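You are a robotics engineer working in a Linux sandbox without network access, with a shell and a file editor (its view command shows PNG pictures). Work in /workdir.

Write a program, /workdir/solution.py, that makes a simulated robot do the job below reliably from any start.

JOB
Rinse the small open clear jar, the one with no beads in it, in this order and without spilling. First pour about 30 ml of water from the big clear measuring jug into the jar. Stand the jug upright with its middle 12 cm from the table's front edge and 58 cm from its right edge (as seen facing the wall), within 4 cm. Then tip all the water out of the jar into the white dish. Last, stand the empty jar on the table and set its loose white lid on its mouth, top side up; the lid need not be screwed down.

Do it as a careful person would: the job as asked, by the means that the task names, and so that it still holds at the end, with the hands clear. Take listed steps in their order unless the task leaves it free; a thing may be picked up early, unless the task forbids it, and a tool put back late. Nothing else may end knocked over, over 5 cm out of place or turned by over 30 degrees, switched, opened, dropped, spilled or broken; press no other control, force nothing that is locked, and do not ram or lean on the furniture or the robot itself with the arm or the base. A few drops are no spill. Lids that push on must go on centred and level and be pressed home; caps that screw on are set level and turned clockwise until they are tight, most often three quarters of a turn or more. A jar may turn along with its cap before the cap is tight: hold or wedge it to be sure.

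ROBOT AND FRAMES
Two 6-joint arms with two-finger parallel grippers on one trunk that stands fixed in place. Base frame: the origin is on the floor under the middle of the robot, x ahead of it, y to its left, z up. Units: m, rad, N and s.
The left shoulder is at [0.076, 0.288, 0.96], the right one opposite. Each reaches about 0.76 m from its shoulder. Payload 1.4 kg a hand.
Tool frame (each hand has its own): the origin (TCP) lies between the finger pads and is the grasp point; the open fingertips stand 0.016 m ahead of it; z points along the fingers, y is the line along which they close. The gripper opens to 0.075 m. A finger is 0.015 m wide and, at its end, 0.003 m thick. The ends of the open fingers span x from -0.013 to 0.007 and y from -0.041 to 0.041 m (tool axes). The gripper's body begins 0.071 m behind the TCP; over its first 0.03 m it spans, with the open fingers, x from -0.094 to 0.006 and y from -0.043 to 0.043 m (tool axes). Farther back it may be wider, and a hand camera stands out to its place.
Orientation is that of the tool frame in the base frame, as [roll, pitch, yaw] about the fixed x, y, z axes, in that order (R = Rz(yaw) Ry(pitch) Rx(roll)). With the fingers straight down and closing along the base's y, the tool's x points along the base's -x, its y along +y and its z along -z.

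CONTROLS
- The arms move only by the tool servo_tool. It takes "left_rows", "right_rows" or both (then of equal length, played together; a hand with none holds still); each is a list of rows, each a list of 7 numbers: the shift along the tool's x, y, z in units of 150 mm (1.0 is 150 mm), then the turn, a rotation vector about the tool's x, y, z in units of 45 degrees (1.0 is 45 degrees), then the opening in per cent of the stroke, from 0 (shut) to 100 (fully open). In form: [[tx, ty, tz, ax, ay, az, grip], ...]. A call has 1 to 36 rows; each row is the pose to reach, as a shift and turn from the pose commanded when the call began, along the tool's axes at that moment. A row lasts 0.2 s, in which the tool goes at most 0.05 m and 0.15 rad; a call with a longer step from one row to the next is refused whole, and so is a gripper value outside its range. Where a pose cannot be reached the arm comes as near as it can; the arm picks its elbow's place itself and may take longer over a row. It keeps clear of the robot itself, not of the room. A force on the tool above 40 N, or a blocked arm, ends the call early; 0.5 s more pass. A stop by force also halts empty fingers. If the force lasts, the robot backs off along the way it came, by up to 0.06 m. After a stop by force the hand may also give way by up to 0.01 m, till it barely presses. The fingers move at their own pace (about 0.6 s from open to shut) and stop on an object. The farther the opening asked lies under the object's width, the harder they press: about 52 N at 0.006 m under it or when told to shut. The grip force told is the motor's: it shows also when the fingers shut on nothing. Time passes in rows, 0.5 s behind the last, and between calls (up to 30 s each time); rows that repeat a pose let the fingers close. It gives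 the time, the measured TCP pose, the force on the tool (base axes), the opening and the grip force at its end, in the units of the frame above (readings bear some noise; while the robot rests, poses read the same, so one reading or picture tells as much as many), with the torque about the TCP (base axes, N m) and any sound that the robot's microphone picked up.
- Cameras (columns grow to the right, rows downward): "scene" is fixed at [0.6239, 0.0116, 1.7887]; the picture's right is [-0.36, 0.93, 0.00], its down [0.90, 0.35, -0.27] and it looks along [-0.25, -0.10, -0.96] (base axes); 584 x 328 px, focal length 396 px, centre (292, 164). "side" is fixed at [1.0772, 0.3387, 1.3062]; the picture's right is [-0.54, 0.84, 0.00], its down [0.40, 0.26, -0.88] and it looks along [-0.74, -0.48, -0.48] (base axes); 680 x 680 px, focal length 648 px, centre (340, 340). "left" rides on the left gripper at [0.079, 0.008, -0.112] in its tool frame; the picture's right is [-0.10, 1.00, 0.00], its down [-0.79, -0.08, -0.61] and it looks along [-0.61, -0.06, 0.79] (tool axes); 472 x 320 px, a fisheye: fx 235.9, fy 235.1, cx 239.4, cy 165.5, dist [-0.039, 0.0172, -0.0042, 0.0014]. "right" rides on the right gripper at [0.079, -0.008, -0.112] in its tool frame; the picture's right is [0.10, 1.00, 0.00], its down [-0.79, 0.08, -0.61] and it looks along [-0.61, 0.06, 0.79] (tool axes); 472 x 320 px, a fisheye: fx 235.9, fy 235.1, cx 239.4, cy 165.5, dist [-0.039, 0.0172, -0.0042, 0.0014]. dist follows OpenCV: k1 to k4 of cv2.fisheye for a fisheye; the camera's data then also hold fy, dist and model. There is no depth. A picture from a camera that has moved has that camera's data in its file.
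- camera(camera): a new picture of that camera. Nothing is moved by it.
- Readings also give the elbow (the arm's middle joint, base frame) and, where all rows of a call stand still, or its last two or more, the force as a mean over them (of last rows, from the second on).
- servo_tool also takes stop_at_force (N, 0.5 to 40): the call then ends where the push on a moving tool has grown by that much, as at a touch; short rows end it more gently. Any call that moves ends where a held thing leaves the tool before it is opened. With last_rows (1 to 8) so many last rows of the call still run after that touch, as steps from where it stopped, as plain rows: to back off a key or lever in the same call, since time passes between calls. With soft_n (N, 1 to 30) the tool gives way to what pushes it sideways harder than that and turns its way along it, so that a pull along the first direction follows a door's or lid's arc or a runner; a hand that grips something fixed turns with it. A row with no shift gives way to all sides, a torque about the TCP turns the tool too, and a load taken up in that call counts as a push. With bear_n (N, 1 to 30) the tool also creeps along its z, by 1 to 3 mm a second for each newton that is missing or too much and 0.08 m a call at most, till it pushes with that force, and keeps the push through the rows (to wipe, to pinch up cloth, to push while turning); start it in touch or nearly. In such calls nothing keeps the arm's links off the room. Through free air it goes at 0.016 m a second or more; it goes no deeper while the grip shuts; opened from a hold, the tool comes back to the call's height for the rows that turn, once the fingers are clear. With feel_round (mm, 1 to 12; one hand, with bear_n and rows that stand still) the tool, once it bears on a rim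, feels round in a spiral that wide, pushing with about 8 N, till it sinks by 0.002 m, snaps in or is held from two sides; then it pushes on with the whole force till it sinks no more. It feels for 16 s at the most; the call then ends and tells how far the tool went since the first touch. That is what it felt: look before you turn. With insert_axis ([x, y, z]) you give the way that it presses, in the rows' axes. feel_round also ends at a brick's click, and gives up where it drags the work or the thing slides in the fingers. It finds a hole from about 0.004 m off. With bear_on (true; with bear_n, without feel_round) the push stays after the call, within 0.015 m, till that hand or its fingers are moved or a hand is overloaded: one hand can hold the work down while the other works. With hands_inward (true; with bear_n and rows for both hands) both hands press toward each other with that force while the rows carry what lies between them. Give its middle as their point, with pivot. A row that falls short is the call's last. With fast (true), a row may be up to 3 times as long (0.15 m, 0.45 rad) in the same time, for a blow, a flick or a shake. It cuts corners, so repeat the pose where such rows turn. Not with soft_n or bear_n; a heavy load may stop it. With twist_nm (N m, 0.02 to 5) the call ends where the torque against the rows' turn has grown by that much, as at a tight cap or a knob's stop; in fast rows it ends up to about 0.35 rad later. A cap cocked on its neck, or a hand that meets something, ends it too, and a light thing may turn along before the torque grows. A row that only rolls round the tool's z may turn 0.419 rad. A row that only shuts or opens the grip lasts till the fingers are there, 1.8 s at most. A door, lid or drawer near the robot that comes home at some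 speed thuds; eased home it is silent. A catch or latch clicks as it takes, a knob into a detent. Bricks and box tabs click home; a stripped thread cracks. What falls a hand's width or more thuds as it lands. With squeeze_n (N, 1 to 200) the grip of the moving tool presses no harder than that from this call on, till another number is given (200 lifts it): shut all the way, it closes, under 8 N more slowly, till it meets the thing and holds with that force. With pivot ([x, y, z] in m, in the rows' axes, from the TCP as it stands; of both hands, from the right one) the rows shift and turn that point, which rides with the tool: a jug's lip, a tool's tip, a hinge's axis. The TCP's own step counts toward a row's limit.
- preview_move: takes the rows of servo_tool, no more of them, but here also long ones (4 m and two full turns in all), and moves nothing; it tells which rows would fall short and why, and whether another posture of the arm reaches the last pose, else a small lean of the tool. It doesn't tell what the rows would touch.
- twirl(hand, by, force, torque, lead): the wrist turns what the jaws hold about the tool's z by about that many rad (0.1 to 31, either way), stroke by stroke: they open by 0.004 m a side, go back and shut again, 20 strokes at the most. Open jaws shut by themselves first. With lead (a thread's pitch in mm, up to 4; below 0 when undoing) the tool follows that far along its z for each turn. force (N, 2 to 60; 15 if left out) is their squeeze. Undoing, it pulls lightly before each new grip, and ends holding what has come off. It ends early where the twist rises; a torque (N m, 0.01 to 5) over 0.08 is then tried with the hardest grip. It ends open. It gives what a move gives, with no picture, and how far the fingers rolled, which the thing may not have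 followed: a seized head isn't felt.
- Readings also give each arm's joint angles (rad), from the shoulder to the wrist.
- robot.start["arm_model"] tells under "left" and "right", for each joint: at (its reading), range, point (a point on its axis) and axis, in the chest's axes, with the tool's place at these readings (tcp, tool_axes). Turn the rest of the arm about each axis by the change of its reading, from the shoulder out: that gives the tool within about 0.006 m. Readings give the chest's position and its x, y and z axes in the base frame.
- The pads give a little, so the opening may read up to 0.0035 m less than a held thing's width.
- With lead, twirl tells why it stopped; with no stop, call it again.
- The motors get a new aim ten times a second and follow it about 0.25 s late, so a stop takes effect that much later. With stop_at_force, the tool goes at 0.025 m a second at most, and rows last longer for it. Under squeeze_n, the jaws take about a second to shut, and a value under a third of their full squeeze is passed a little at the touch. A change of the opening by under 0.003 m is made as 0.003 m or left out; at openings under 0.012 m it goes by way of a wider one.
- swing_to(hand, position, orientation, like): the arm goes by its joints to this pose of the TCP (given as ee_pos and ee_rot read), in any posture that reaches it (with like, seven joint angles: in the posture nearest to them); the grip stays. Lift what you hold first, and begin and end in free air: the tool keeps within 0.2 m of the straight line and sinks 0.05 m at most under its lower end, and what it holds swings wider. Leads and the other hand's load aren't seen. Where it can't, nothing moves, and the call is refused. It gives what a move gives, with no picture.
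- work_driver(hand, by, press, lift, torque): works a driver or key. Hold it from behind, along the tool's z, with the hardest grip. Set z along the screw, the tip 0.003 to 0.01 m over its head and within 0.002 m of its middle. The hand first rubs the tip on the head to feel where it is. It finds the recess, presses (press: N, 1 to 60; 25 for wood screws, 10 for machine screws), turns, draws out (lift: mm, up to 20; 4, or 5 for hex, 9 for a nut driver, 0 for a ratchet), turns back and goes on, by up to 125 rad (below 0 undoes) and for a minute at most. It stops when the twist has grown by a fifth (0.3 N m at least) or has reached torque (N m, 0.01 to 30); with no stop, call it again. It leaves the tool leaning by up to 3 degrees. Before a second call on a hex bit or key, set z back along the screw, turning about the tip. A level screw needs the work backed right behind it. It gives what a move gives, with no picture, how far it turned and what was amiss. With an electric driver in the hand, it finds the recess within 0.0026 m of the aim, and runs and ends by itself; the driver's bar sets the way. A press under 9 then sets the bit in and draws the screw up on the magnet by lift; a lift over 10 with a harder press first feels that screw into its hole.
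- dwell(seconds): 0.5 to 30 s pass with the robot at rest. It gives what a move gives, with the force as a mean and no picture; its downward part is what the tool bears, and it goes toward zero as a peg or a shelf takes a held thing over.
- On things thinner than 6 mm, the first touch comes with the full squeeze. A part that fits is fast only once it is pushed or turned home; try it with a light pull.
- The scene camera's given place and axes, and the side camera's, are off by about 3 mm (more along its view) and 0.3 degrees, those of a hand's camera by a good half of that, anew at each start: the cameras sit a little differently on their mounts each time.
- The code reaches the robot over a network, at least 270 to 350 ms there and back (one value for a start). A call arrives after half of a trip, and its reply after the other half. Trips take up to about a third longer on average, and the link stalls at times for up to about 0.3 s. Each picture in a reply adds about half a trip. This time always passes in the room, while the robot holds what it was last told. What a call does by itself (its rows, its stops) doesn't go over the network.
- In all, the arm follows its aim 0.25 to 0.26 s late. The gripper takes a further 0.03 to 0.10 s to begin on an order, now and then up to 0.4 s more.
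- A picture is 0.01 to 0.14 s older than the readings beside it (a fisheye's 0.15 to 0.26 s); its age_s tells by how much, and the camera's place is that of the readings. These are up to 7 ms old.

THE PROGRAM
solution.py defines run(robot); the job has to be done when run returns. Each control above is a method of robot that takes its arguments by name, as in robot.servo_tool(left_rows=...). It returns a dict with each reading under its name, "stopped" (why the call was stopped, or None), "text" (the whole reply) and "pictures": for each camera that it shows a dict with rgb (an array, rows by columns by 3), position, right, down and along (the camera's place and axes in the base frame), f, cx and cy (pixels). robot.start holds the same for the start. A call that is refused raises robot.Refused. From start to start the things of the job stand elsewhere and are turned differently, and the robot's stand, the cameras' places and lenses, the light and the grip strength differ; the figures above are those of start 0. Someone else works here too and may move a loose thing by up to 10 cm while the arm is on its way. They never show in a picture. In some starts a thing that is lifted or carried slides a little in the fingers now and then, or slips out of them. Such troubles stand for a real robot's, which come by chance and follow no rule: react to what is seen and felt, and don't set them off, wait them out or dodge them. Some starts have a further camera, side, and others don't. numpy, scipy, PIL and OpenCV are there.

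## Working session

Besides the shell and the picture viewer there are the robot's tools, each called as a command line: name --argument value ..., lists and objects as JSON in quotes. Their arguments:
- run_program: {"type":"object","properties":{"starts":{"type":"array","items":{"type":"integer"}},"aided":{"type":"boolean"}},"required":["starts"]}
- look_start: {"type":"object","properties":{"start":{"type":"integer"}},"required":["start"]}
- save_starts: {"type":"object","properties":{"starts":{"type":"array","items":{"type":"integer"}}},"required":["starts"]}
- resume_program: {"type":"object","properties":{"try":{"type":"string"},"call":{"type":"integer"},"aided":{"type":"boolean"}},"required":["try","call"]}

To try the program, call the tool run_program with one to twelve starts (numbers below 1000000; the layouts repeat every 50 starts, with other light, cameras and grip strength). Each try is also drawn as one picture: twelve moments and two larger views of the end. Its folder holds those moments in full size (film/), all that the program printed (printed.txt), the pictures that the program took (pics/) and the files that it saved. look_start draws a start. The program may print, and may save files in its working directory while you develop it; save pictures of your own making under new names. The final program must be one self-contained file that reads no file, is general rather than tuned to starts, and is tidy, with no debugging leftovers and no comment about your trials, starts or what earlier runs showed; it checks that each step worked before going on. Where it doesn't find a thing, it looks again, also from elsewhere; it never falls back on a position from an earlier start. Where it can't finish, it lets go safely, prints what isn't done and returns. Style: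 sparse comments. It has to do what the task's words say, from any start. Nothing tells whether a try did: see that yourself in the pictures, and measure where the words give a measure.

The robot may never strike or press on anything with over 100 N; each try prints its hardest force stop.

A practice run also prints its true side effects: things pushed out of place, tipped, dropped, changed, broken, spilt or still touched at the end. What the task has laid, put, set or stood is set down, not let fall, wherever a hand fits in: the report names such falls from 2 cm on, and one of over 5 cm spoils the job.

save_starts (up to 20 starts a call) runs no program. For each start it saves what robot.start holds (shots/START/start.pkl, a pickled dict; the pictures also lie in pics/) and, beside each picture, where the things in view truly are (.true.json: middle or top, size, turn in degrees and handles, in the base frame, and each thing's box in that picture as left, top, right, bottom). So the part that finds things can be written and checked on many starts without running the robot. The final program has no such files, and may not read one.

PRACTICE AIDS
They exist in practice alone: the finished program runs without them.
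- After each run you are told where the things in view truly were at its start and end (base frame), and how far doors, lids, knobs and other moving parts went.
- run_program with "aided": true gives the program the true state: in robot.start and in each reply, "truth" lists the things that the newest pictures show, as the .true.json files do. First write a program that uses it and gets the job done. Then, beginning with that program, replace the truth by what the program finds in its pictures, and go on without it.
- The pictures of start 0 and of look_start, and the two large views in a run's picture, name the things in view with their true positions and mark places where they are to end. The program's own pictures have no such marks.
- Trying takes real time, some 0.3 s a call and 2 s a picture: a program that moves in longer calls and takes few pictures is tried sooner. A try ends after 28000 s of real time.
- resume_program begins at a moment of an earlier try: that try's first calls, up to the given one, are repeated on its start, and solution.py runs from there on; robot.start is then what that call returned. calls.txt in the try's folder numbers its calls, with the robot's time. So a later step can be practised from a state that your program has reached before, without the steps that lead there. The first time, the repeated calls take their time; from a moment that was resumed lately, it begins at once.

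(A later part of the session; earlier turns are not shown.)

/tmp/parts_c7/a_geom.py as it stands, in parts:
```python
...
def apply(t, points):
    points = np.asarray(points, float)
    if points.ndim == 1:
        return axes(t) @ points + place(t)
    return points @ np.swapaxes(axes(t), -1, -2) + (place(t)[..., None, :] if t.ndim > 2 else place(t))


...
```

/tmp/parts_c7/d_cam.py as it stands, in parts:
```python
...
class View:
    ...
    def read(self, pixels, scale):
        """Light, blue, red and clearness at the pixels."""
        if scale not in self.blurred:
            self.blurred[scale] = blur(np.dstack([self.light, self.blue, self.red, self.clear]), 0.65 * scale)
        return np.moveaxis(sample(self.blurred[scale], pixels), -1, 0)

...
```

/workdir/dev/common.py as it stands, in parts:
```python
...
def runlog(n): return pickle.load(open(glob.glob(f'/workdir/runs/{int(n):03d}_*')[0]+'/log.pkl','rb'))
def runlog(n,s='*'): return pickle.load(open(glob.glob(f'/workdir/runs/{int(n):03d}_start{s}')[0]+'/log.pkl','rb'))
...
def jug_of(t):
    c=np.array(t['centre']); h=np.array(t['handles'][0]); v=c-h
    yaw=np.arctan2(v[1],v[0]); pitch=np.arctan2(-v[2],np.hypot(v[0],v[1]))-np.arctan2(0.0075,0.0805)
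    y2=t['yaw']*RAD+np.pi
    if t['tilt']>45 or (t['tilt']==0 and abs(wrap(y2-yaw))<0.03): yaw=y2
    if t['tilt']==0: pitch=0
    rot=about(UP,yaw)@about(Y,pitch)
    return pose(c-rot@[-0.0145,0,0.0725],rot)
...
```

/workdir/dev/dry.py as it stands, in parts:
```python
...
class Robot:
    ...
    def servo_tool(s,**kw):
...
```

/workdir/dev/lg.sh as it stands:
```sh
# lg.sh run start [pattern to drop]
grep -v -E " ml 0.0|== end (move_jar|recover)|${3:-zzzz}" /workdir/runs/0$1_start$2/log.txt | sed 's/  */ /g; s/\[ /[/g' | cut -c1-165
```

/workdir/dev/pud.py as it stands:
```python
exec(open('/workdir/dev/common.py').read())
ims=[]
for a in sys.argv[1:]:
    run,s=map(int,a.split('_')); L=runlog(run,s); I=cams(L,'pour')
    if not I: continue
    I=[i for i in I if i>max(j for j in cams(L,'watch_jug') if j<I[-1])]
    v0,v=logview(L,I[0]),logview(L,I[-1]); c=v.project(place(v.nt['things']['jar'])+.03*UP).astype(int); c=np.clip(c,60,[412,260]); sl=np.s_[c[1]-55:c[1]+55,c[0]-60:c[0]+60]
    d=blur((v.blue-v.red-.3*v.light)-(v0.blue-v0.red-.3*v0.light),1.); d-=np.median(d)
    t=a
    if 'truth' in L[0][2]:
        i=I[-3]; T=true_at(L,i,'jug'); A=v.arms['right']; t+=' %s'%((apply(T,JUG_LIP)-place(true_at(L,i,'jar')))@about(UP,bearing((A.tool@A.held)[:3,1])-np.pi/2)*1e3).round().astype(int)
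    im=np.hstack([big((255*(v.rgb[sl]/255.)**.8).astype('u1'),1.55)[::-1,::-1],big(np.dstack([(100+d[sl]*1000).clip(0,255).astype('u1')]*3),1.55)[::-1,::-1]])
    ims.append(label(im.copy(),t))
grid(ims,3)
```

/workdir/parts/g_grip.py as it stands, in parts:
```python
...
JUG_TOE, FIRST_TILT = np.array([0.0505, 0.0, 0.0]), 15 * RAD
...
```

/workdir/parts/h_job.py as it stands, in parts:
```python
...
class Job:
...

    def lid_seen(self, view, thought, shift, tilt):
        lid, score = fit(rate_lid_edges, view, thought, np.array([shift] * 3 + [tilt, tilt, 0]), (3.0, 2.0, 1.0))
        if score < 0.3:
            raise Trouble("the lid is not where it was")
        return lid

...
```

```bash
cd /workdir; bash dev/lg.sh 28 10 | head -120; python3 dev/pud.py 28_3 28_6 28_7 28_8 28_9
```

```text
14 t33 survey {'jar': [6.0, -8.0, 0.0], 'lid': [7.0, -7.0, 0.0], 'dish': [7.0, -7.0, -1.0], 'jug': [5.0, -10.0, 1.0]}
14 t33 skew [1. 1.1 1.9] [5.2 1.6 0.3] edges 0.354 -0.640
16 t40 confirm jug True 0.55 [5.2 1.8 -0.8]
18 t44 confirm jug True 0.61 [4.2 1.8 -4.2]
18 t44 jug [4.2 0.4 0.9] yaw -1.3 level 0.0349 onset 62.6
20 t58 *** MOVED jar [-9. 69. 0.]
21 t58 TROUBLE in confirm : the jar is not where it was
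23 t65 survey {'jar': [6.0, -7.0, -0.0], 'lid': [7.0, -7.0, 0.0], 'dish': [7.0, -7.0, -1.0], 'jug': [4.0, 0.0, 1.0]}
25 t73 confirm jar True 0.26 [5.3 -0.6 -0.2]
26 t77 reach jar track [-0.1 -0.2 1.5]
28 t82 lift jar left w 0.0447 weight 0.0 track [-2.4 2.8 -7.5]
32 t93 set_down [504. 55. 760.]
36 t109 reach jug track [-0.6 1.6 -2.1]
39 t115 lift jug right w 0.0051 weight 5.1 track [2.5 1.6 4.5]
45 t134 set_down [541.7 -211.7 760.4]
47 t141 confirm jug True 0.53 [4.9 3.1 -0.6]
49 t145 confirm jug True 0.59 [4. 2.8 -4. ]
49 t145 jug [2.6 2.3 0.7] yaw -0.3 level 0.0361 onset 61.8
49 t145 == end turn_jug
51 t151 confirm jar True 0.66 [7.1 -7.2 0.1]
53 t158 confirm jar True 0.46 [4.6 -1.2 0.5]
55 t162 confirm jar True 0.56 [3.7 -2.8 1.9]
55 t162 watch_jar [3.2 -2.3 2.2]
58 t172 reach jug track [-0.3 0.2 1.7]
61 t178 lift jug right w 0.0198 weight 4.9 track [7.2 1.2 11.9]
64 t185 watch_jug [0.39, 0.51, 0.46, 0.51] tilt 20.3 true 20.4 lip err [0. 1.5 4. ] true lip-jar [-32.8 -3.6 134.1]
65 t185 aside -4.0
67 t190 watch_jug [0.59, 0.59, 0.62, 0.61] tilt 31.8 true 33.2 lip err [-1.9 -3.4 7.6] true lip-jar [-15.8 -2.2 127.6]
68 t190 aside -2.0
70 t196 watch_jug [0.72, 0.74, 0.69, 0.72] tilt 52.9 true 52.7 lip err [0.6 -0.6 3.9] true lip-jar [0.7 -3.7 87.4]
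71 t196 aside 2.0
73 t199 watch_jug [0.75, 0.75, 0.74, 0.72] tilt 57.6 true 56.9 lip err [-1.5 2.7 1.8] true lip-jar [1. -5.5 79.6]
74 t199 aside -1.0
106 t224 ml 10.2 tilt 64.7 goal 65.0 true 62.7 [4.5 -4.1 70.8]
108 t226 ml 10.9 tilt 65.0 goal 65.0 true 62.7 [5.9 -3.9 71.8]
110 t227 ml 12.9 tilt 65.5 goal 65.3 true 63.3 [5.5 -3.9 70.8]
112 t229 ml 13.5 tilt 65.5 goal 65.5 true 63.6 [6. -4.5 71.1]
114 t230 ml 14.9 tilt 65.5 goal 65.7 true 63.6 [6. -4.5 71.1]
116 t232 ml 15.8 tilt 65.9 goal 66.0 true 63.5 [7.5 -4.3 71.3]
118 t233 ml 17.8 tilt 66.1 goal 66.2 true 63.5 [7.5 -4.3 71.3]
120 t235 ml 20.8 tilt 66.1 goal 66.4 true 63.5 [7.5 -4.3 71.3]
122 t236 ml 26.1 tilt 66.5 goal 66.6 true 63.3 [7.7 -4.3 73.8]
125 t240 ml 27.4 tilt 62.0 goal 61.6 true 57.7 [7.7 -7.8 71. ]
126 t248 !! stopped in row 29 (right hand): the arm was blocked; the commanded pose is now the measured one fill/pour
126 t248 TROUBLE in fill : the right arm stopped: stopped in row 29 (right hand): the arm was blocked; the commanded pose is now the measured one
133 t269 !! None recover/put_aside/set_down/let_go
133 t269 TROUBLE in set_down : the right arm stopped: out of reach
136 t279 survey {'lid': [7.0, -7.0, 0.0], 'dish': [7.0, -7.0, -1.0], 'jar': [2.0, -3.0, 2.0], 'jug': [2.0, 0.0, 1.0]}
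137 t279 confirm jar True 0.61 [6.5 -6.6 2.1]
139 t287 confirm jar True 0.33 [3.7 -1.7 2.2]
141 t290 confirm jar True 0.42 [3.5 -3.9 1.8]
141 t290 watch_jar [2.4 -2.7 2.5]
144 t302 reach jug track [-2.3 -1.8 -25.4]
146 t305 !! None fill/lift
146 t305 TROUBLE in lift : the right arm stopped: out of reach
153 t324 !! None recover/put_aside/set_down/let_go
153 t324 TROUBLE in set_down : the right arm stopped: out of reach
156 t335 survey {'lid': [7.0, -7.0, 0.0], 'dish': [7.0, -7.0, -1.0], 'jar': [2.0, -3.0, 3.0], 'jug': [-4.0, -9.0, 1.0]}
157 t335 confirm jar True 0.61 [6.6 -6.5 2.5]
159 t343 confirm jar True 0.36 [4. -1.4 1.4]
161 t346 confirm jar True 0.51 [2. -1.3 3.3]
161 t346 watch_jar [2.9 -2.3 2.7]
165 t360 reach jug track [-0.9 5.4 -15.2]
168 t365 lift jug right w 0.0198 weight 4.2 track [4.2 6.1 -2.5]
171 t371 watch_jug [0.59, 0.63, 0.6, 0.58] tilt 15.8 true 15.9 lip err [-0.1 1.8 3.4] true lip-jar [-24.3 6.6 135.2]
172 t371 aside -5.0
174 t377 watch_jug [0.64, 0.64, 0.61, 0.59] tilt 34.4 true 33.2 lip err [3.7 -1.5 -0.1] true lip-jar [-24.4 -2. 130.6]
175 t377 aside 0.0
177 t382 watch_jug [0.66, 0.66, 0.65, 0.66] tilt 52.1 true 50.4 lip err [4.5 -1.1 -0.4] true lip-jar [-11.9 0.6 100.9]
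178 t382 aside -1.0
180 t386 watch_jug [0.67, 0.67, 0.68, 0.65] tilt 55.7 true 54.9 lip err [1.6 -2. 2.1] true lip-jar [-4.7 -0.9 89.3]
181 t386 aside 1.0
184 t390 ml 26.7 tilt 52.9 goal 52.8 true 52.0 [-5.5 -0.4 91.8]
185 t397 == end fill
192 t416 !! None stand_jug/set_down/let_go
192 t416 TROUBLE in set_down : the right arm stopped: out of reach
195 t426 survey {'lid': [7.0, -7.0, 0.0], 'dish': [7.0, -7.0, -1.0], 'jar': [3.0, -2.0, 3.0], 'jug': [4.0, -9.0, 1.0]}
197 t434 confirm jug True 0.49 [2.1 3.9 -2. ]
199 t438 confirm jug True 0.53 [3.1 3.1 -7.7]
199 t438 jug [1. 1.6 1.3] yaw -1.7 level 0.0326 onset 63.4
202 t448 reach jug track [12.6 1.3 -16.9]
205 t454 lift jug right w 0.0187 weight 5.9 track [20.2 4.2 -1.4]
211 t464 !! None stand_jug/set_down/let_go
211 t464 TROUBLE in set_down : the right arm stopped: out of reach
214 t474 survey {'lid': [7.0, -7.0, 0.0], 'dish': [7.0, -7.0, -1.0], 'jar': [3.0, -2.0, 3.0], 'jug': [4.0, -10.0, 1.0]}
216 t482 confirm jug True 0.46 [3.7 4.1 -2. ]
218 t486 confirm jug True 0.50 [2.6 2. -6.2]
218 t486 jug [1. 0.8 0.7] yaw -0.5 level 0.0341 onset 62.6
221 t496 reach jug track [11.2 2.3 -18. ]
224 t501 lift jug right w 0.0187 weight 6.4 track [17.7 4.4 -2.8]
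230 t512 !! None stand_jug/set_down/let_go
230 t512 TROUBLE in set_down : the right arm stopped: out of reach
233 t522 survey {'lid': [7.0, -7.0, 0.0], 'dish': [7.0, -7.0, -1.0], 'jar': [3.0, -2.0, 3.0], 'jug': [4.0, -10.0, 1.0]}
235 t530 confirm jug True 0.47 [2.1 4. -2.4]
237 t534 confirm jug True 0.47 [2.6 2.3 -7.1]
237 t534 jug [0.3 1.1 0.9] yaw -1.1 level 0.0336 onset 63.0
240 t544 reach jug track [12.1 2.3 -17.8]
243 t549 lift jug right w 0.0187 weight 5.9 track [18.6 4.9 -1.5]
249 t560 !! None stand_jug/set_down/let_go
249 t560 TROUBLE in set_down : the right arm stopped: out of reach
252 t570 survey {'lid': [7.0, -7.0, 0.0], 'dish': [7.0, -7.0, -1.0], 'jar': [3.0, -2.0, 3.0], 'jug': [3.0, -10.0, 1.0]}
254 t577 confirm jug True 0.49 [2.4 5.2 -2.7]
256 t582 confirm jug True 0.52 [2.5 3.1 -7.6]
256 t582 jug [0.6 1. 0.9] yaw -1.2 level 0.0340 onset 63.0
259 t591 reach jug track [10.8 2.9 -18. ]
262 t597 lift jug right w 0.0187 weight 5.9 track [17.5 3.5 -2.2]
268 t607 !! None stand_jug/set_down/let_go
268 t607 TROUBLE in set_down : the right arm stopped: out of reach
271 t616 survey {'lid': [7.0, -7.0, 0.0], 'dish': [7.0, -7.0, -1.0], 'jar': [3.0, -2.0, 3.0], 'jug': [3.0, -9.0, 1.0]}
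273 t624 confirm jug True 0.48 [2.4 5.8 -3.1]
275 t628 confirm jug True 0.52 [2.7 2.9 -8.1]
275 t628 jug [-0.2 1. 1. ] yaw -1.3 level 0.0340 onset 63.0
278 t638 reach jug track [11.2 3.6 -17.3]
281 t644 lift jug right w 0.0187 weight 6.0 track [18.3 4.7 -2.7]
287 t655 !! None stand_jug/set_down/let_go
287 t655 TROUBLE in set_down : the right arm stopped: out of reach
290 t665 survey {'lid': [7.0, -7.0, 0.0], 'dish': [7.0, -7.0, -1.0], 'jar': [3.0, -2.0, 3.0], 'jug': [4.0, -9.0, 1.0]}
```

View /workdir/dev/m.png

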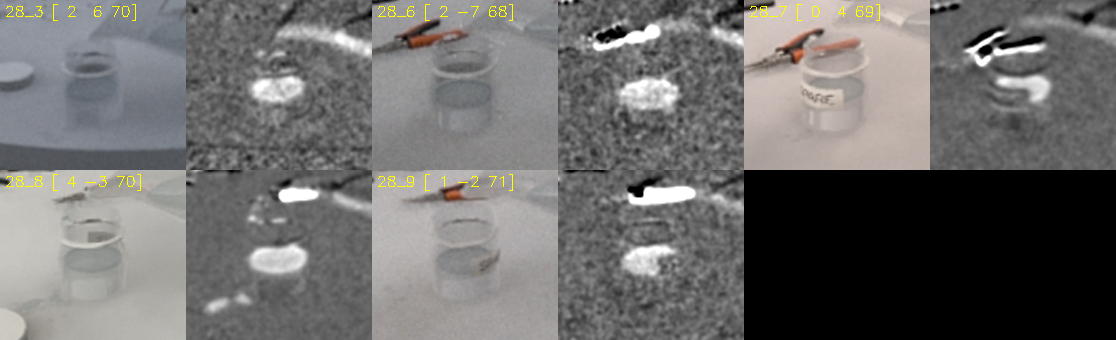

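```bash
cd /workdir; cat > /tmp/t.py <<'P'
exec(open('dev/common.py').read())
L=runlog(28,10)
for i in range(125,135):
    n,kw,r,nt=L[i]
    print(i,n,nt['where'],r.get('stopped'))
    if i in (126,133): print(r['text'][:1500])
    if 'right_ee_pos' in r: print('   ',r['right_ee_pos'],r['right_ee_rot'],r['right_joint angles'] if 'right_joint angles' in r else [k for k in r])
P
python3 /tmp/t.py
```

```text
125 camera fill/pour/see None
126 servo_tool fill/pour stopped in row 29 (right hand): the arm was blocked; the commanded pose is now the measured one
clock: 248.1
left_ee_pos: [0.4579, 0.1306, 0.89]
left_ee_rot: [3.112, 0.847, 2.463]
left_force: [-0.1, -0.9, 0.0]
left_ft_torque: [0.0, 0.0, 0.04]
left_gripper_width: 0.0
left_finger_force: 0.1
left_joint angles: [0.34, 0.202, 0.0, 2.176, -0.061, 1.347, -0.229]
left_elbow: [0.1289, 0.2759, 1.219]
right_ee_pos: [0.3494, -0.048, 0.9155]
right_ee_rot: [-3.142, 1.234, -2.519]
right_force: [-3.0, -1.0, 1.1]
right_ft_torque: [0.06, 0.03, -0.03]
right_gripper_width: 0.0198
right_finger_force: 54.0
right_joint angles: [0.771, -0.063, 0.0, 2.71, -0.737, 1.71, 0.049]
right_elbow: [0.062, -0.2981, 1.2229]
right joints allow a turn about the tool's z of: [1.92, -2.094]
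chest position: [0.0, 0.0, 0.96]
chest axes: [[1.0, 0.0, 0.0], [0.0, 1.0, 0.0], [0.0, 0.0, 1.0]]
stops so far: 1
stopped in row 29 (right hand): the arm was blocked; the commanded pose is now the measured one
    [0.3494, -0.048, 0.9155] [-3.142, 1.234, -2.519] [0.771, -0.063, 0.0, 2.71, -0.737, 1.71, 0.049]
127 servo_tool recover/park None
    [0.3484, -0.047, 0.9156] [-3.142, 1.234, -2.517] [0.777, -0.065, 0.0, 2.709, -0.735, 1.714, 0.051]
128 servo_tool recover/put_aside/set_down None
    [0.4003, -0.0949, 0.8926] [-2.719, 1.381, -1.703] [0.286, 0.284, 0.0, 2.695, -1.18, 0.859, -0.23]
129 servo_tool recover/put_aside/set_down None
    [0.4036, -0.0931, 0.8883] [-2.484, 1.403, -1.463] [0.281, 0.368, 0.0, 2.697, -1.316, 0.845, -0.222]
130 servo_tool recover/put_aside/set_down None
    [0.4009, -0.0965, 0.8802] [-2.691, 1.398, -1.678] [0.278, 0.377, 0.0, 2.705, -1.306, 0.852, -0.213]
131 servo_tool recover/put_aside/set_down None
    [0.4003, -0.0971, 0.8786] [-2.737, 1.394, -1.724] [0.276, 0.375, 0.0, 2.705, -1.295, 0.852, -0.215]
132 servo_tool recover/put_aside/set_down None
    [0.3986, -0.1026, 0.8763] [-2.613, 1.403, -1.59] [0.253, 0.407, 0.0, 2.723, -1.36, 0.819, -0.222]
133 servo_tool recover/put_aside/set_down/let_go None
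clock: 269.2
left_ee_pos: [0.1972, 0.5048, 1.0035]
left_ee_rot: [-3.131, 0.218, -2.257]
left_force: [0.6, 0.9, -1.2]
left_mean force: [0.64, 0.77, -0.67]
left_ft_torque: [0.03, -0.01, -0.03]
left_gripper_width: 0.0
left_finger_force: 0.0
left_joint angles: [-0.984, -0.126, 0.0, 1.834, 1.216, 1.539, -0.096]
left_elbow: [0.0531, 0.2889, 1.2221]
right_ee_pos: [0.3988, -0.101, 0.8797]
right_ee_rot: [-2.602, 1.412, -1.578]
right_force: [0.3, -0.7, 0.8]
right_mean force: [-0.18, 0.08, -0.02]
right_ft_torque: [0.01, 0.0, 0.01]
right_gripper_width: 0.0601
right_finger_force: 0.0
right_joint angles: [0.255, 0.4, 0.0, 2.721, -1.363, 0.817, -0.211]
right_elbow: [0.179, -0.2692, 1.203]
right hand out of reach, approached as far as the arm can: row 1 (row 1: the arm can't take that pose from this posture; short by 0.0 m and 0.105 rad)
right joints allow a turn about the tool's z of: [2.094, -0.698]
chest position: [0.0, 0.0, 0.96]
chest axes: [[1.0, 0.0, 0.0], [0.0, 1.0, 0.0], [0.0, 0.0, 1.0]]
stops so far: 1
    [0.3988, -0.101, 0.8797] [-2.602, 1.412, -1.578] [0.255, 0.4, 0.0, 2.721, -1.363, 0.817, -0.211]
134 servo_tool recover/park None
    [0.3167, -0.2946, 0.9216] [2.89, 0.97, 3.049] [-0.178, -0.735, 0.0, 2.805, 0.115, 1.25, -0.051]
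```

```bash
cd /workdir; sed -n 124,130p runs/028_start10/calls.txt | cut -c1-200; cat > solution.py <<'P'
import numpy as np
def show(tag,r):
    print(tag,r['clock'],r['right_ee_pos'],r['right_ee_rot'],r['right_joint angles'],r['stopped'])
def run(robot):
    r=robot.start; show('start',r)
    p=np.array(r['right_ee_pos']); o=r['right_ee_rot']; like=r['right_joint angles']
    r=robot.servo_tool(right_rows=[[0,0,0,0,0,0,0]]*2); show('still',r)
    for dz in (0.012,0.012,0.03,0.03):
        try:
            r=robot.swing_to(hand='right',position=(p+[0,0,dz]).tolist(),orientation=o,like=like); show('swing %.3f'%dz,r); 
            if dz==0.012: print(r['text'][-400:])
        except robot.Refused as e: print('refused',e)
        r=robot.servo_tool(right_rows=[[0,0,0,0,0,0,0]]*2); show('still',r)
P
```

```text
124 240.5 s dwell
125 240.8 s camera
126 248.1 s servo_tool
127 254.3 s servo_tool
128 258.5 s servo_tool
129 260.3 s servo_tool
130 262.7 s servo_tool
```

resume_program --try "028_start10" --call 126 --aided true

```text
start 10: the program ran to its end; ended at 259 s after 9 calls; force stops 0; side effects: jug is still touched; picture: runs/029_start10/film.png
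truly, at the start (base frame, m): water jug middle [0.547, -0.223, 0.832], turned -49.0 degrees; spare bead jar middle [0.591, 0.091, 0.789], turned -119.0 degrees; work table top [0.75, 0.1, 0.76], turned -90.0 degrees; sorting dish middle [0.503, 0.348, 0.772], turned 33.0 degrees; jar lid middle [0.45, 0.2, 0.766], turned -90.0 degrees; sponge middle [0.68, -0.43, 0.776]; brass bangle middle [0.72, -0.32, 0.762], turned -90.0 degrees; steel bangle middle [0.75, -0.235, 0.762], turned -90.0 degrees; round-nose pliers handle middle [0.632, -0.005, 0.766], turned to -0.0 degrees (shut 0.0, open 15.0); round-nose pliers middle [0.657, -0.001, 0.766], turned -90.0 degrees
truly, at the end (base frame, m): water jug middle [0.385, -0.04, 0.85], turned -144.0 degrees; spare bead jar middle [0.5, 0.056, 0.789], turned -117.0 degrees; work table top [0.75, 0.1, 0.76], turned -90.0 degrees; sorting dish middle [0.503, 0.348, 0.772], turned 33.0 degrees; jar lid middle [0.45, 0.2, 0.766], turned -90.0 degrees; round-nose pliers handle middle [0.632, -0.005, 0.766], turned to -0.0 degrees (shut 0.0, open 15.0); round-nose pliers middle [0.657, -0.001, 0.766], turned -90.0 degrees; ear hook middle [0.705, 0.176, 0.761], turned -29.0 degrees; ear hook middle [0.72, 0.145, 0.761], turned -92.0 degrees; ear hook middle [0.692, 0.255, 0.761], turned -35.0 degrees; bead link middle [0.722, 0.163, 0.763], turned 66.0 degrees; ear hook middle [0.72, 0.119, 0.761], turned -166.0 degrees; head pin middle [0.668, 0.314, 0.761], turned 160.0 degrees; head pin middle [0.672, 0.314, 0.761], turned 164.0 degrees; head pin middle [0.676, 0.313, 0.761], turned 169.0 degrees; head pin middle [0.681, 0.314, 0.761], turned 174.0 degrees
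truly, parts that move: round-nose pliers handle turns from 0 (shut) to 15 (open) degrees: -0 at the start, -0 to -0 on the way, -0 at the end
start 248.1 [0.3493, -0.0478, 0.9154] [-3.142, 1.234, -2.518] [0.771, -0.063, 0.0, 2.71, -0.737, 1.71, 0.049] stopped in row 29 (right hand): the arm was blocked; the commanded pose is now the measured one
still 249.3 [0.3484, -0.0469, 0.9156] [3.14, 1.234, -2.518] [0.777, -0.065, 0.0, 2.709, -0.735, 1.712, 0.051] None
swing 0.012 250.4 [0.3455, -0.0506, 0.9163] [-3.138, 1.201, -2.515] [0.773, -0.101, 0.0, 2.697, -0.649, 1.71, 0.052] None
455, -0.0506, 0.9163]
right_ee_rot: [-3.138, 1.201, -2.515]
right_force: [1.2, 2.5, -4.7]
right_ft_torque: [0.13, -0.08, -0.03]
right_gripper_width: 0.0198
right_finger_force: 54.0
right_joint angles: [0.773, -0.101, 0.0, 2.697, -0.649, 1.71, 0.052]
right_elbow: [0.0551, -0.305, 1.2231]
chest position: [0.0, 0.0, 0.96]
chest axes: [[1.0, 0.0, 0.0], [0.0, 1.0, 0.0], [0.0, 0.0, 1.0]]
stops so far: 1
still 251.6 [0.3455, -0.0506, 0.9163] [-3.138, 1.201, -2.515] [0.773, -0.101, 0.0, 2.697, -0.649, 1.71, 0.052] None
swing 0.012 252.6 [0.3455, -0.0506, 0.9163] [-3.138, 1.201, -2.515] [0.773, -0.101, 0.0, 2.697, -0.649, 1.71, 0.052] None
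3455, -0.0506, 0.9163]
right_ee_rot: [-3.138, 1.201, -2.515]
right_force: [0.8, 0.8, -4.3]
right_ft_torque: [0.13, -0.1, -0.04]
right_gripper_width: 0.0198
right_finger_force: 53.8
right_joint angles: [0.773, -0.101, 0.0, 2.697, -0.649, 1.71, 0.052]
right_elbow: [0.0551, -0.305, 1.2231]
chest position: [0.0, 0.0, 0.96]
chest axes: [[1.0, 0.0, 0.0], [0.0, 1.0, 0.0], [0.0, 0.0, 1.0]]
stops so far: 1
still 253.8 [0.3455, -0.0506, 0.9163] [-3.138, 1.201, -2.515] [0.773, -0.101, 0.0, 2.697, -0.649, 1.71, 0.052] None
swing 0.030 254.9 [0.3402, -0.0563, 0.9201] [-3.121, 1.152, -2.499] [0.771, -0.161, 0.0, 2.67, -0.517, 1.709, 0.052] None
still 256.1 [0.3402, -0.0562, 0.9201] [-3.121, 1.152, -2.499] [0.771, -0.161, 0.0, 2.67, -0.517, 1.709, 0.052] None
swing 0.030 257.1 [0.3402, -0.0562, 0.9201] [-3.121, 1.152, -2.499] [0.771, -0.161, 0.0, 2.67, -0.515, 1.709, 0.052] None
still 258.4 [0.3402, -0.0562, 0.9202] [-3.121, 1.152, -2.499] [0.771, -0.161, 0.0, 2.669, -0.515, 1.709, 0.052] None
```

```bash
cd /workdir; cat dev/common.py | head -70; cat > /tmp/t.py <<'P'
exec(open('dev/common.py').read())
for run,s in ((28,3),(28,6),(28,7),(28,8),(28,9),(28,10),(26,0),(26,2),(26,4)):
    L=runlog(run,s); out=[]
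    for i,(n,kw,r,nt) in enumerate(L[:190]):
        if 'arms' in nt and nt['arms']['right']['holds']=='jug' and 'truth' in r and n=='servo_tool' and len(kw.get('right_rows',[]))>2:
            t=[t for t in r['truth'] if t['name']=='water jug']
            if not t: continue
            J=jug_of(t[0]); toe=apply(J,JUG_TOE)[2]-.76; heel=apply(J,-JUG_TOE)[2]-.76
            out.append('%s:%.0f(%.0f)'%(nt['where'].split('/')[-1][:5],1e3*min(toe,heel),t[0]['tilt']))
    print(run,s,' '.join(out))
P
python3 /tmp/t.py
```

```text
import pickle,json,glob,os,sys
for f in sorted(glob.glob('/workdir/parts/*.py')): exec(compile(open(f).read(),f,'exec'))
np.set_printoptions(legacy='1.25')
np.set_printoptions(precision=4,suppress=True,linewidth=180)
STARTS=sorted(int(x) for x in os.listdir('/workdir/shots') if os.path.exists(f'/workdir/shots/{x}/start.pkl'))
def load(s):
    d=pickle.load(open(f'/workdir/shots/{s}/start.pkl','rb')); T={}
    for f in glob.glob(f'/workdir/shots/{s}/pics/*.true.json'):
        for t in json.load(open(f))['things']:
            if t['name']=='sorting dish': T.setdefault('dishes',[]).append(t)
            else: T[t['name']]=t
    tb=np.array(T['work table']['top'][:2])
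    T['sorting dish']=[t for t in T['dishes'] if min(np.linalg.norm(np.array(t['centre'][:2])-tb-o) for o in ([-.07,.33],[.01,.42]))>0.01][0]
    return d,T
def big(rgb,k): return cv2.resize(np.ascontiguousarray(rgb[:,:,::-1]),None,fx=k,fy=k,interpolation=cv2.INTER_CUBIC)
def dots(im,uv,k,col=(0,0,255),r=1,off=(0,0)):
    for u,v in np.asarray(uv).reshape(-1,2):
        if abs(u)<5000 and abs(v)<5000: cv2.circle(im,(int(round(((u-off[0]+0.5)*k-0.5)*8)),int(round(((v-off[1]+0.5)*k-0.5)*8))),int(r*8),col,-1,cv2.LINE_AA,3)
def grid(ims,nc,f='/workdir/dev/m.png'):
    H=max(i.shape[0] for i in ims); W=max(i.shape[1] for i in ims)
    ims=[cv2.copyMakeBorder(i if i.ndim==3 else cv2.cvtColor(i,cv2.COLOR_GRAY2BGR),0,H-i.shape[0],0,W-i.shape[1],0) for i in ims]
    while len(ims)%nc: ims.append(ims[0]*0)
    cv2.imwrite(f,np.vstack([np.hstack(ims[i:i+nc]) for i in range(0,len(ims),nc)]))
def label(im,t): cv2.putText(im,str(t),(4,16),0,0.5,(0,255,255),1); return im
def runlog(n): return pickle.load(open(glob.glob(f'/workdir/runs/{int(n):03d}_*')[0]+'/log.pkl','rb'))
def runlog(n,s='*'): return pickle.load(open(glob.glob(f'/workdir/runs/{int(n):03d}_start{s}')[0]+'/log.pkl','rb'))
def tool_of(r,side): return pose(r[side+'_ee_pos'],Rotation.from_euler('xyz',r[side+'_ee_rot']).as_matrix())
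def tr(r,name,L=None):
    c=[t for t in r.get('truth',[]) if t['name']==name]
    if name=='sorting dish':
        tb=[t for t in (L[0][2] if L else r)['truth'] if t['name']=='work table'][0]['top'][:2]
        c=[t for t in c if min(np.linalg.norm(np.array(t['centre'][:2])-tb-o) for o in ([-.07,.33],[.01,.42]))>0.01]
    return c[0] if c else None
def moves(L,side):
    C=tool_of(L[0][2],side); q=joints(side,C); out=[]
    for i,(n,kw,r,nt) in enumerate(L):
        if n!='servo_tool': continue
        rows=kw.get(side+'_rows'); qn=joints(side,tool_of(r,side))
        if rows:
            path=[joints(side,C@pose(np.array(w[:3])*0.15,turn(np.array(w[3:6])*np.pi/4))) for w in rows]
            w=rows[-1]; C=C@pose(np.array(w[:3])*0.15,turn(np.array(w[3:6])*np.pi/4))
            out.append((i,np.array(path),q,qn))
        q=qn
    return out

def ring(radius,z,n=36): a=np.arange(n)*2*np.pi/n; return vec(radius*np.cos(a),radius*np.sin(a),z)
class Fake:
    def __init__(s,st): s.start=st
def arm_of(r,side,skew=None):
    A=Arm(Fake(r),side)
    if skew is not None: A.calibrate(skew)
    return A
def views(L,cam,skew=None):
    out=[]; last=L[0][2]
    for i,(n,kw,r,nt) in enumerate(L):
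        if 'left_ee_pos' in r: last=r
        if cam in r.get('pictures',{}): out.append((i,View(r['pictures'][cam],arm_of(last,cam,skew) if cam in('left','right') else None),r))
    return out

def jug_of(t):
    c=np.array(t['centre']); h=np.array(t['handles'][0]); v=c-h
    yaw=np.arctan2(v[1],v[0]); pitch=np.arctan2(-v[2],np.hypot(v[0],v[1]))-np.arctan2(0.0075,0.0805)
    y2=t['yaw']*RAD+np.pi
    if t['tilt']>45 or (t['tilt']==0 and abs(wrap(y2-yaw))<0.03): yaw=y2
    if t['tilt']==0: pitch=0
    rot=about(UP,yaw)@about(Y,pitch)
    return pose(c-rot@[-0.0145,0,0.0725],rot)
def things_of(T):
    return dict(jug=jug_of(T['water jug']),**{k:standing(*T[n]['centre'][:2]) for k,n in(('jar','spare bead jar'),('lid','jar lid'),('dish','sorting dish')) if n in T})
def plot(series,xr,yr,size=(400,160),title=''):
28 3 lift:3(2) lift:21(1) set_d:20(1) set_d:17(1) set_d:6(1) set_d:0(1) lift:3(1) lift:22(2) pour:13(9) pour:16(15) pour:7(33) pour:12(50) pour:13(55) pour:15(13) set_d:17(1) set_d:2(1) set_d:0(1) set_d:-0(1)
28 6 lift:1(0) lift:13(0) set_d:14(4) set_d:5(4) set_d:1(4) lift:0(0) lift:18(1) pour:13(17) pour:15(33) pour:13(52) pour:12(55) pour:14(14) set_d:12(3) set_d:0(2) set_d:0(2) set_d:0(1)
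28 7 lift:1(2) lift:13(2) set_d:15(2) set_d:19(3) set_d:5(3) set_d:0(2) lift:1(0) lift:22(2) pour:16(15) pour:19(34) pour:17(53) pour:17(58) pour:22(63) pour:16(15) set_d:14(1) set_d:0(1) set_d:0(1)
28 8 lift:0(2) lift:9(2) set_d:12(2) set_d:16(3) set_d:3(3) set_d:2(3) lift:0(1) lift:12(1) pour:9(16) pour:13(32) pour:11(49) pour:13(55) pour:19(14) set_d:16(2) set_d:7(1) set_d:1(1) set_d:0(1)
28 9 lift:0(4) lift:14(4) set_d:15(4) set_d:16(4) set_d:4(4) set_d:1(3) lift:1(2) lift:18(2) set_d:20(3) set_d:7(3) set_d:1(2) lift:0(0) lift:16(0) pour:-1(22) pour:-2(32) set_d:-0(20) set_d:-0(19) set_d:-1(18) set_d:-0(8) lift:3(1) lift:17(1) pour:18(18) pour:14(33) pour:11(50) pour:15(56) pour:20(62) pour:20(13) set_d:19(3) set_d:5(3) set_d:1(3) set_d:0(0)
28 10 lift:1(1) lift:21(1) set_d:17(2) set_d:20(3) set_d:7(3) set_d:0(2) lift:1(2) lift:19(3) pour:7(20) pour:18(33) pour:16(53) pour:18(57) pour:-1(17) set_d:-1(6) set_d:1(4) set_d:1(1) set_d:0(3) lift:0(1) set_d:-0(3) set_d:1(1) set_d:0(0) lift:1(0) lift:23(1) pour:-0(16) pour:21(34) pour:25(50) pour:23(55) pour:8(16) set_d:0(0) set_d:1(3) set_d:1(3)
26 0 lift:0(1) lift:10(1) set_d:17(1) set_d:21(1) set_d:7(1) set_d:0(0) lift:0(0) lift:18(0) pour:20(15) pour:16(33) pour:14(52) pour:16(56) pour:22(62) pour:19(14) set_d:14(1) set_d:1(1) set_d:0(0) set_d:0(0)
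26 2 lift:0(4) lift:15(4) set_d:17(4) set_d:3(4) set_d:-0(3) lift:1(2) lift:15(2) set_d:16(2) set_d:5(2) set_d:1(1) lift:2(2) lift:18(2) pour:19(5) pour:20(15) pour:12(33) pour:13(51) pour:14(57) pour:19(62) pour:20(13) set_d:20(1) set_d:5(1) set_d:0(1) set_d:0(0)
26 4 lift:0(3) lift:15(3) set_d:19(2) set_d:4(3) set_d:0(2) lift:1(2) lift:17(3) set_d:17(3) set_d:5(3) set_d:1(2) lift:0(0) lift:17(0) pour:15(9) pour:13(17) pour:14(33) pour:12(50) pour:13(57) pour:18(11) set_d:13(2) set_d:2(2) set_d:-1(2) set_d:-0(1)
```

```bash
cd /workdir; for s in 3 6 7 8 9; do echo "--- $s"; bash dev/lg.sh 28 $s | sed -n '/end empty/,$p' | grep -v "confirm\|reach\|== end" | sed 's/lid_seen //; s/like //; s/(.true., array(//' | cut -c1-130; done
```

```text
--- 3
147 t311 [0.69] [-6.1 -0.5 0.8] tilt 0.0 z 0.5 0.88 [22., 80., 0.]), 0)
149 t316 lift lid left w 0.0438 weight 0.0 track [-2.1 -1. -3.5]
151 t322 [0.52] [-4.9 -0.7 2.8] tilt 0.7 z 83.5 0.10 [2., -4., 81.]), 0)
151 t322 held lid - jar [0.3 -0.8 83.5]
153 t324 [0.56] [-5.5 -2.2 1.8] tilt 1.2 z 73.2 0.10 [3., 0., 72.]), 0)
153 t324 held lid - jar [1.5 -0.4 73.2]
155 t327 [0.55] [-4.9 -0.6 1.3] tilt 1.5 z 67.5 0.10 [0., -3., 67.]), 0)
155 t327 held lid - jar [0.5 -0.8 67.5]
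157 t329 [0.56] [-5.5 -2.3 0.9] tilt 1.6 z 62.2 0.08 [1., 1., 62.]), 0)
157 t329 held lid - jar [0.1 0.1 62.2]
161 t336 set_lid jar [-5.6 -2.7 0.9]
162 t336 [0.78] [-5.4 -3.9 2.2] tilt 2.2 z 53.3 1.00 [0., 0., 52.]), 0)
--- 6
141 t321 [0.6] [-1.6 -3. 2.4] tilt 0.1 z 1.5 0.11 [-79., 40., 0.]), 0)
143 t326 lift lid left w 0.0435 weight 0.0 track [-1.7 0. -3. ]
145 t331 [0.46] [0.1 -3.4 2.3] tilt 0.6 z 81.4 0.03 [-1., -2., 80.]), 1)
145 t331 held lid - jar [-0.6 -1.7 81.4]
147 t334 [0.49] [-1.1 -4.8 2. ] tilt 1.4 z 77.7 0.03 [3., -1., 78.]), 0)
147 t334 held lid - jar [2.1 -2.6 77.7]
149 t336 [0.44] [-1. -4.8 2.5] tilt 1.7 z 68.2 0.03 [1., 1., 68.]), 0)
149 t336 held lid - jar [0.7 0.4 68.2]
151 t339 [0.45] [-0.1 -5.2 1.8] tilt 1.8 z 60.5 0.03 [1., 1., 61.]), 0)
151 t339 held lid - jar [1.2 0.9 60.5]
153 t341 [0.45] [1. -4.1 1.3] tilt 1.9 z 55.0 0.04 [0., 1., 56.]), 0)
153 t341 held lid - jar [0.5 0.4 55. ]
155 t343 [0.47] [0.7 -5.7 1.6] tilt 1.3 z 60.1 0.03 [-3., 4., 61.]), 1)
155 t343 held lid - jar [-2.9 -0.7 60.1]
157 t345 [0.47] [0.2 -5.7 0.8] tilt 1.5 z 63.5 0.03 [-1., 4., 65.]), 0)
157 t345 held lid - jar [-0.5 0.2 63.5]
159 t347 [0.44] [-0.4 -4.9 2.1] tilt 1.7 z 64.9 0.03 [2., 0., 65.]), 0)
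159 t347 held lid - jar [2.8 -0.9 64.9]
161 t349 [0.5] [1.9 -4.5 1. ] tilt 1.6 z 57.7 0.03 [-2., 0., 59.]), 0)
161 t349 held lid - jar [-0.1 0.7 57.7]
165 t357 set_lid jar [1. -5.2 2.3]
166 t357 [0.73] [-0.7 -2.9 5.2] tilt 1.0 z 54.9 1.00 [0., 0., 52.]), 0)
172 t371 [0.8] [-0. -4.5 2.6] tilt 2.1 z 52.3 1.00 [0., 0., 52.]), 0)
--- 7
147 t322 [0.6] [1.4 -2.7 0.1] tilt 0.0 z 0.4 0.59 [-36., -90., 0.]), 0)
149 t327 lift lid left w 0.0440 weight 0.0 track [-0.7 -0.3 -1.4]
151 t332 [0.49] [2.6 -5.9 0.6] tilt 0.4 z 86.0 0.03 [-3., -6., 85.]), 0)
151 t332 held lid - jar [0.2 -5.4 86. ]
153 t334 [0.49] [2.6 -3.3 -0.6] tilt 1.0 z 72.5 0.04 [3., 1., 73.]), 0)
153 t334 held lid - jar [2.6 2.7 72.5]
155 t337 [0.48] [4.6 -4.3 -1.4] tilt 1.0 z 64.6 0.04 [-1., 1., 66.]), 0)
155 t337 held lid - jar [0.7 -0.2 64.6]
157 t339 [0.49] [3.8 -4.3 -1.2] tilt 1.7 z 61.9 0.04 [0., 3., 63.]), 0)
157 t339 held lid - jar [0.1 -0.4 61.9]
161 t346 set_lid jar [3.6 -0.9 0.1]
162 t346 [0.7] [4.9 -3.9 -1.4] tilt 8.1 z 54.5 1.00 [0., 3., 56.]), 10)
168 t360 [0.79] [4.1 -1.9 1.2] tilt 0.4 z 53.2 1.00 [0., 0., 52.]), 0)
--- 8
136 t291 [0.62] [-4.1 -0.4 -1.9] tilt 0.0 z 0.7 0.33 [4., 103., 0.]), 0)
138 t296 lift lid left w 0.0441 weight 0.0 track [-0.6 0.6 -1.6]
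140 t302 [0.51] [-2.8 -0.2 -0.5] tilt 0.7 z 85.1 0.04 [0., -3., 83.]), 0)
140 t302 held lid - jar [1.2 -1.4 85.1]
142 t305 [0.54] [-3.4 -2. -1.9] tilt 1.0 z 75.1 0.04 [3., 1., 75.]), 0)
142 t305 held lid - jar [1.1 0. 75.1]
144 t307 [0.52] [-2.5 -0.8 -1.6] tilt 1.4 z 65.5 0.05 [-1., -1., 65.]), 0)
144 t307 held lid - jar [-0.7 0.1 65.5]
146 t309 [0.54] [-3.1 -2. -1.3] tilt 1.3 z 61.9 0.04 [1., 1., 61.]), 0)
146 t309 held lid - jar [-0.1 -0.1 61.9]
148 t311 [0.55] [-3.2 -1.9 -1.5] tilt 1.0 z 60.4 0.04 [2., 1., 60.]), 0)
148 t311 held lid - jar [1.8 -0.7 60.4]
152 t318 set_lid jar [-2.2 -0.5 -1.8]
153 t318 [0.73] [-2.2 -3.9 -3. ] tilt 9.3 z 53.8 1.00 [2., 2., 55.]), 11)
159 t332 [0.76] [-2.2 -2.1 -1.6] tilt 1.8 z 52.2 1.00 [0., 0., 52.]), 0)
--- 9
205 t504 [0.54] [0.2 -4.7 1.4] tilt 0.1 z -0.9 0.33 [19., 85., 0.]), 0)
207 t510 lift lid left w 0.0442 weight 0.0 track [-2.1 -0.1 -4.1]
209 t514 [0.55] [0.9 -4.8 1.7] tilt 0.6 z 87.5 0.06 [-1., -10., 88.]), 0)
209 t514 held lid - jar [0.2 -3.3 87.5]
211 t517 [0.54] [1. -6.5 2.5] tilt 1.2 z 68.3 0.06 [1., 1., 67.]), 1)
211 t517 held lid - jar [0.4 0.8 68.3]
213 t519 [0.55] [1.9 -6.2 0.2] tilt 0.1 z 61.6 0.06 [0., 1., 63.]), 1)
213 t519 held lid - jar [0.1 1.5 61.6]
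215 t521 [0.53] [3.4 -6.4 1.1] tilt 0.4 z 63.8 0.06 [-1., 0., 64.]), 1)
215 t521 held lid - jar [1.4 -1. 63.8]
219 t529 set_lid jar [2.5 -5.6 1.4]
220 t529 [0.74] [2.9 -6.3 0.3] tilt 8.6 z 53.8 1.00 [1., -3., 55.]), 12)
226 t547 [0.64] [2.3 -4.3 1.7] tilt 1.5 z 52.2 1.00 [0., 0., 52.]), 0)
```

```bash
cd /workdir; cat dev/sub.py; grep -n "CARRY_HEIGHT" parts/*.py dev/*.py | cut -c1-170; cat dev/dry.py | head -80
```

```text
def sub(p,*pairs):
    p='/workdir/'+p; s=open(p).read()
    for a,b in zip(pairs[::2],pairs[1::2]):
        assert s.count(a)==1,(p,a,s.count(a)); s=s.replace(a,b)
    open(p,'w').write(s)
def between(p,a,b,new):
    p='/workdir/'+p; s=open(p).read(); i=s.index(a); j=s.index(b,i) if b else len(s)
    open(p,'w').write(s[:i]+new+s[j:])
parts/g_grip.py:36:JUG_WEIGHT, CARRY_HEIGHT = 6.2, 0.014
parts/g_grip.py:46:    toe = CARRY_HEIGHT + (0.069 - rise(onset) - CARRY_HEIGHT) * eased(share)
parts/h_job.py:164:        arm.rise(CARRY_HEIGHT, 0.04, learn=0)
parts/h_job.py:182:        self.planner.go(arm, shifted(end, UP * CARRY_HEIGHT))
parts/h_job.py:239:            carry = self.planner.ease(arm, shifted(ways @ grasp, UP * CARRY_HEIGHT), WHOLE_JUG, 0.01, load_balls("jug", inv(grasp)))
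parts/h_job.py:427:        feet = dish - 0.088 * heading(bearing(upright[:3, 2]) + turned + side) + CARRY_HEIGHT * UP
# planning dry run: perfect robot, perception replaced by truth.  usage: dry.py [v] [move] starts...
exec(open('dev/common.py').read())
import io,contextlib,time,traceback
args=sys.argv[1:]; VERB='v' in args; MOVE='move' in args; S=[int(a) for a in args if a.isdigit()] or STARTS
TRIES=1
class Refused(Exception): pass
class Robot:
    Refused=Refused
    def __init__(s,d,T):
        s.start=d; s.T={k:tool_of(d,k) for k in('left','right')}; s.w={'left':0.075,'right':0.075}; s.th=things_of(T); s.tb=T['work table']['top']; s.att={}; s.ml=0; s.t=0; s.pics=0; s.ev=[]; s.minm=9; s.tr=[]
    def rep(s):
        r={'text':'','stopped':None}
        for k in s.T: r[k+'_ee_pos']=place(s.T[k]); r[k+'_ee_rot']=Rotation.from_matrix(axes(s.T[k])).as_euler('xyz'); r[k+'_gripper_width']=s.w[k]
        return r
    def servo_tool(s,**kw):
        for k in s.T:
            rows=kw.get(k+'_rows')
            if not rows: continue
            a=np.array(rows); assert len(a)<=36; P=pose(a[:,:3]*0.15,turn(a[:,3:6]*np.pi/4)); D=inv(np.concatenate([np.eye(4)[None],P[:-1]]))@P; s.t+=0.2*len(a)+0.85
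            assert norm(place(D)).max()<0.05 and norm(turn_of(axes(D))).max()<0.15,(norm(place(D)).max(),norm(turn_of(axes(D))).max())
            if k in s.att: s.tr.append((s.att[k][0],place(s.T[k]@P@s.att[k][1]),place(s.T[k]@P[-1]@pose([-0.044,0,-0.166])),place(s.T[k]@P[-1])))
            s.T[k]=s.T[k]@P[-1]; w=a[-1,6]*0.00075
            if k in s.att:
                n,H=s.att[k]; s.th[n]=s.T[k]@H
                if w>0.03: del s.att[k]; s.w[k]=w; s.th[n]=pose(place(s.th[n])*[1,1,0]+UP*(TABLE_Z+(LID_SEAT if n=='lid' and apart(s.th[n],s.th['jar'])<0.01 else 0)),about(UP,yaw_of(s.th[n])))
                elif n=='jug' and s.th[n][2,2]<np.cos(60*RAD): s.ml+=4
                elif n=='jar' and s.th[n][2,2]<0: s.ml=0
            else:
                s.w[k]=w
                if 'squeeze_n' in kw:
                    n=min(s.th,key=lambda n:norm(place(s.T[k])-apply(s.th[n],UP*dict(jug=.11,jar=.03,lid=.01,dish=9)[n]))-(0.05 if n=='jug' else 0))
                    s.att[k]=(n,inv(s.T[k])@s.th[n]); rim=n=='jug' and apply(inv(s.th[n]),place(s.T[k]))[2]>0.11
                    s.w[k]=dict(jug=0.007 if rim else 0.02,jar=0.043,lid=0.044)[n]; s.ev.append('rim' if rim else n+k[0]*(n=='jar'))
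        return s.rep()
    def dwell(s,**kw): return s.rep()
class V:
    q=np.zeros(6); mount=np.eye(4); at=pose([0.62,0.01,1.79])
    def onto_plane(s,*a): return np.zeros(3)
    def mask_balls(s,*a): pass
def see(s,arm=None): RB.pics+=1; return V()
Job.see=see
def locate(name,view,feet): p=place(RB.th[name]); return p,(0.7 if norm((feet-p)[:,:2]).min()<0.01 else 0)
def measure_jug(*a): return RB.th['jug'],0.037
def wrist_skew(v): return np.zeros(6)
def table_edge(v,start,along,out): return 0.6-(RB.tb[0]-0.4) if out[0] else -0.45-(RB.tb[1]-0.75)
def fit(rate,view,start,*a): return RB.th['jug' if rate is rate_jug_edges else 'lid'],1
def fit_held_jug(*a): return RB.th['jug'],1
def refine(*a): return place(RB.th['jar']),1
def water_aside(*a): return 0
def likeness(*a): return [1]
def water_in_jar(*a): return RB.ml
def mc(s,view):
    c=vec(*np.meshgrid(np.arange(150)*CELL,-0.75+np.arange(360)*CELL))
    s.to_clutter=np.float32(np.min([norm(c-[x,y])-r for x,y,r in((.3,-.08,.035),(.28,-.13,.035),(.33,-.53,.05),(.37,-.42,.035),(.4,-.335,.035),(.33,.33,.04))]+[0.33-c[...,0]],0).clip(0))
Table.map_clutter=mc
_go=Planner.go
def go(s,arm,goal,skip=()):
    path,e=s.route(arm,goal,skip); RB.minm=min(RB.minm,e); fn=sys._getframe(1).f_code.co_name
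    if (VERB or e<0.12) and fn not in ("prepare","park") or e<0: RB.ev.append('(%s %.2f)'%(fn,e))
    if e<0 and VERB:
        T=arm.pose_at(path); print(fn,'margin',margin(path).round(2)[::2],'gap',(s.gap(arm,*arm.balls(path,max(arm.width,arm.opening)),skip)*1e3).round()[::2],place(T)[::8],path[::8].round(2),{k:(place(v)[:2].round(3),round(yaw_of(v)/RAD)) for k,v in s.table.things.items()},sep='\n',file=sys.stderr)
    if e<-1e-6: raise Trouble('no way in '+fn)
    if arm.holds=='jug' or arm.holds=='jar' and RB.ml:
        hh=apply(arm.pose_at(path)@arm.held,JUG_TOE*(arm.holds=='jug'))[:,2].max()-TABLE_Z
        if hh>(0.07 if arm.holds=='jar' and goal[2,3]>0.83 else 0.03): RB.ev.append('(high %s %.0f)'%(arm.holds,hh*1e3))
    arm.run(path,0.09 if arm.holds else 0.18)
Planner.go=go
_run=Arm.run
def arun(s,path,speed,**o):
    m=margin(path).min()
    if s.holds and sys._getframe(1).f_code.co_name in('pour','empty'):
        j=sys._getframe(1).f_locals['self']; e=j.planner.ease(s,s.pose_at(path),('jar',) if s.holds=='jug' else ('dish',)).min()
        if e<0.15: RB.ev.append('(tilt %s %.2f)'%(s.holds,e))
    if m<0.01 and sys._getframe(2).f_code.co_name not in ("prepare","park"): RB.ev.append('(margin %.2f %s)'%(m,sys._getframe(2).f_code.co_name))
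    _run(s,path,speed,**o)
Arm.run=arun
IMS=[]
for st in S:
    d,T=load(st)
    if not all(k in T for k in('water jug','spare bead jar','jar lid')): continue
```

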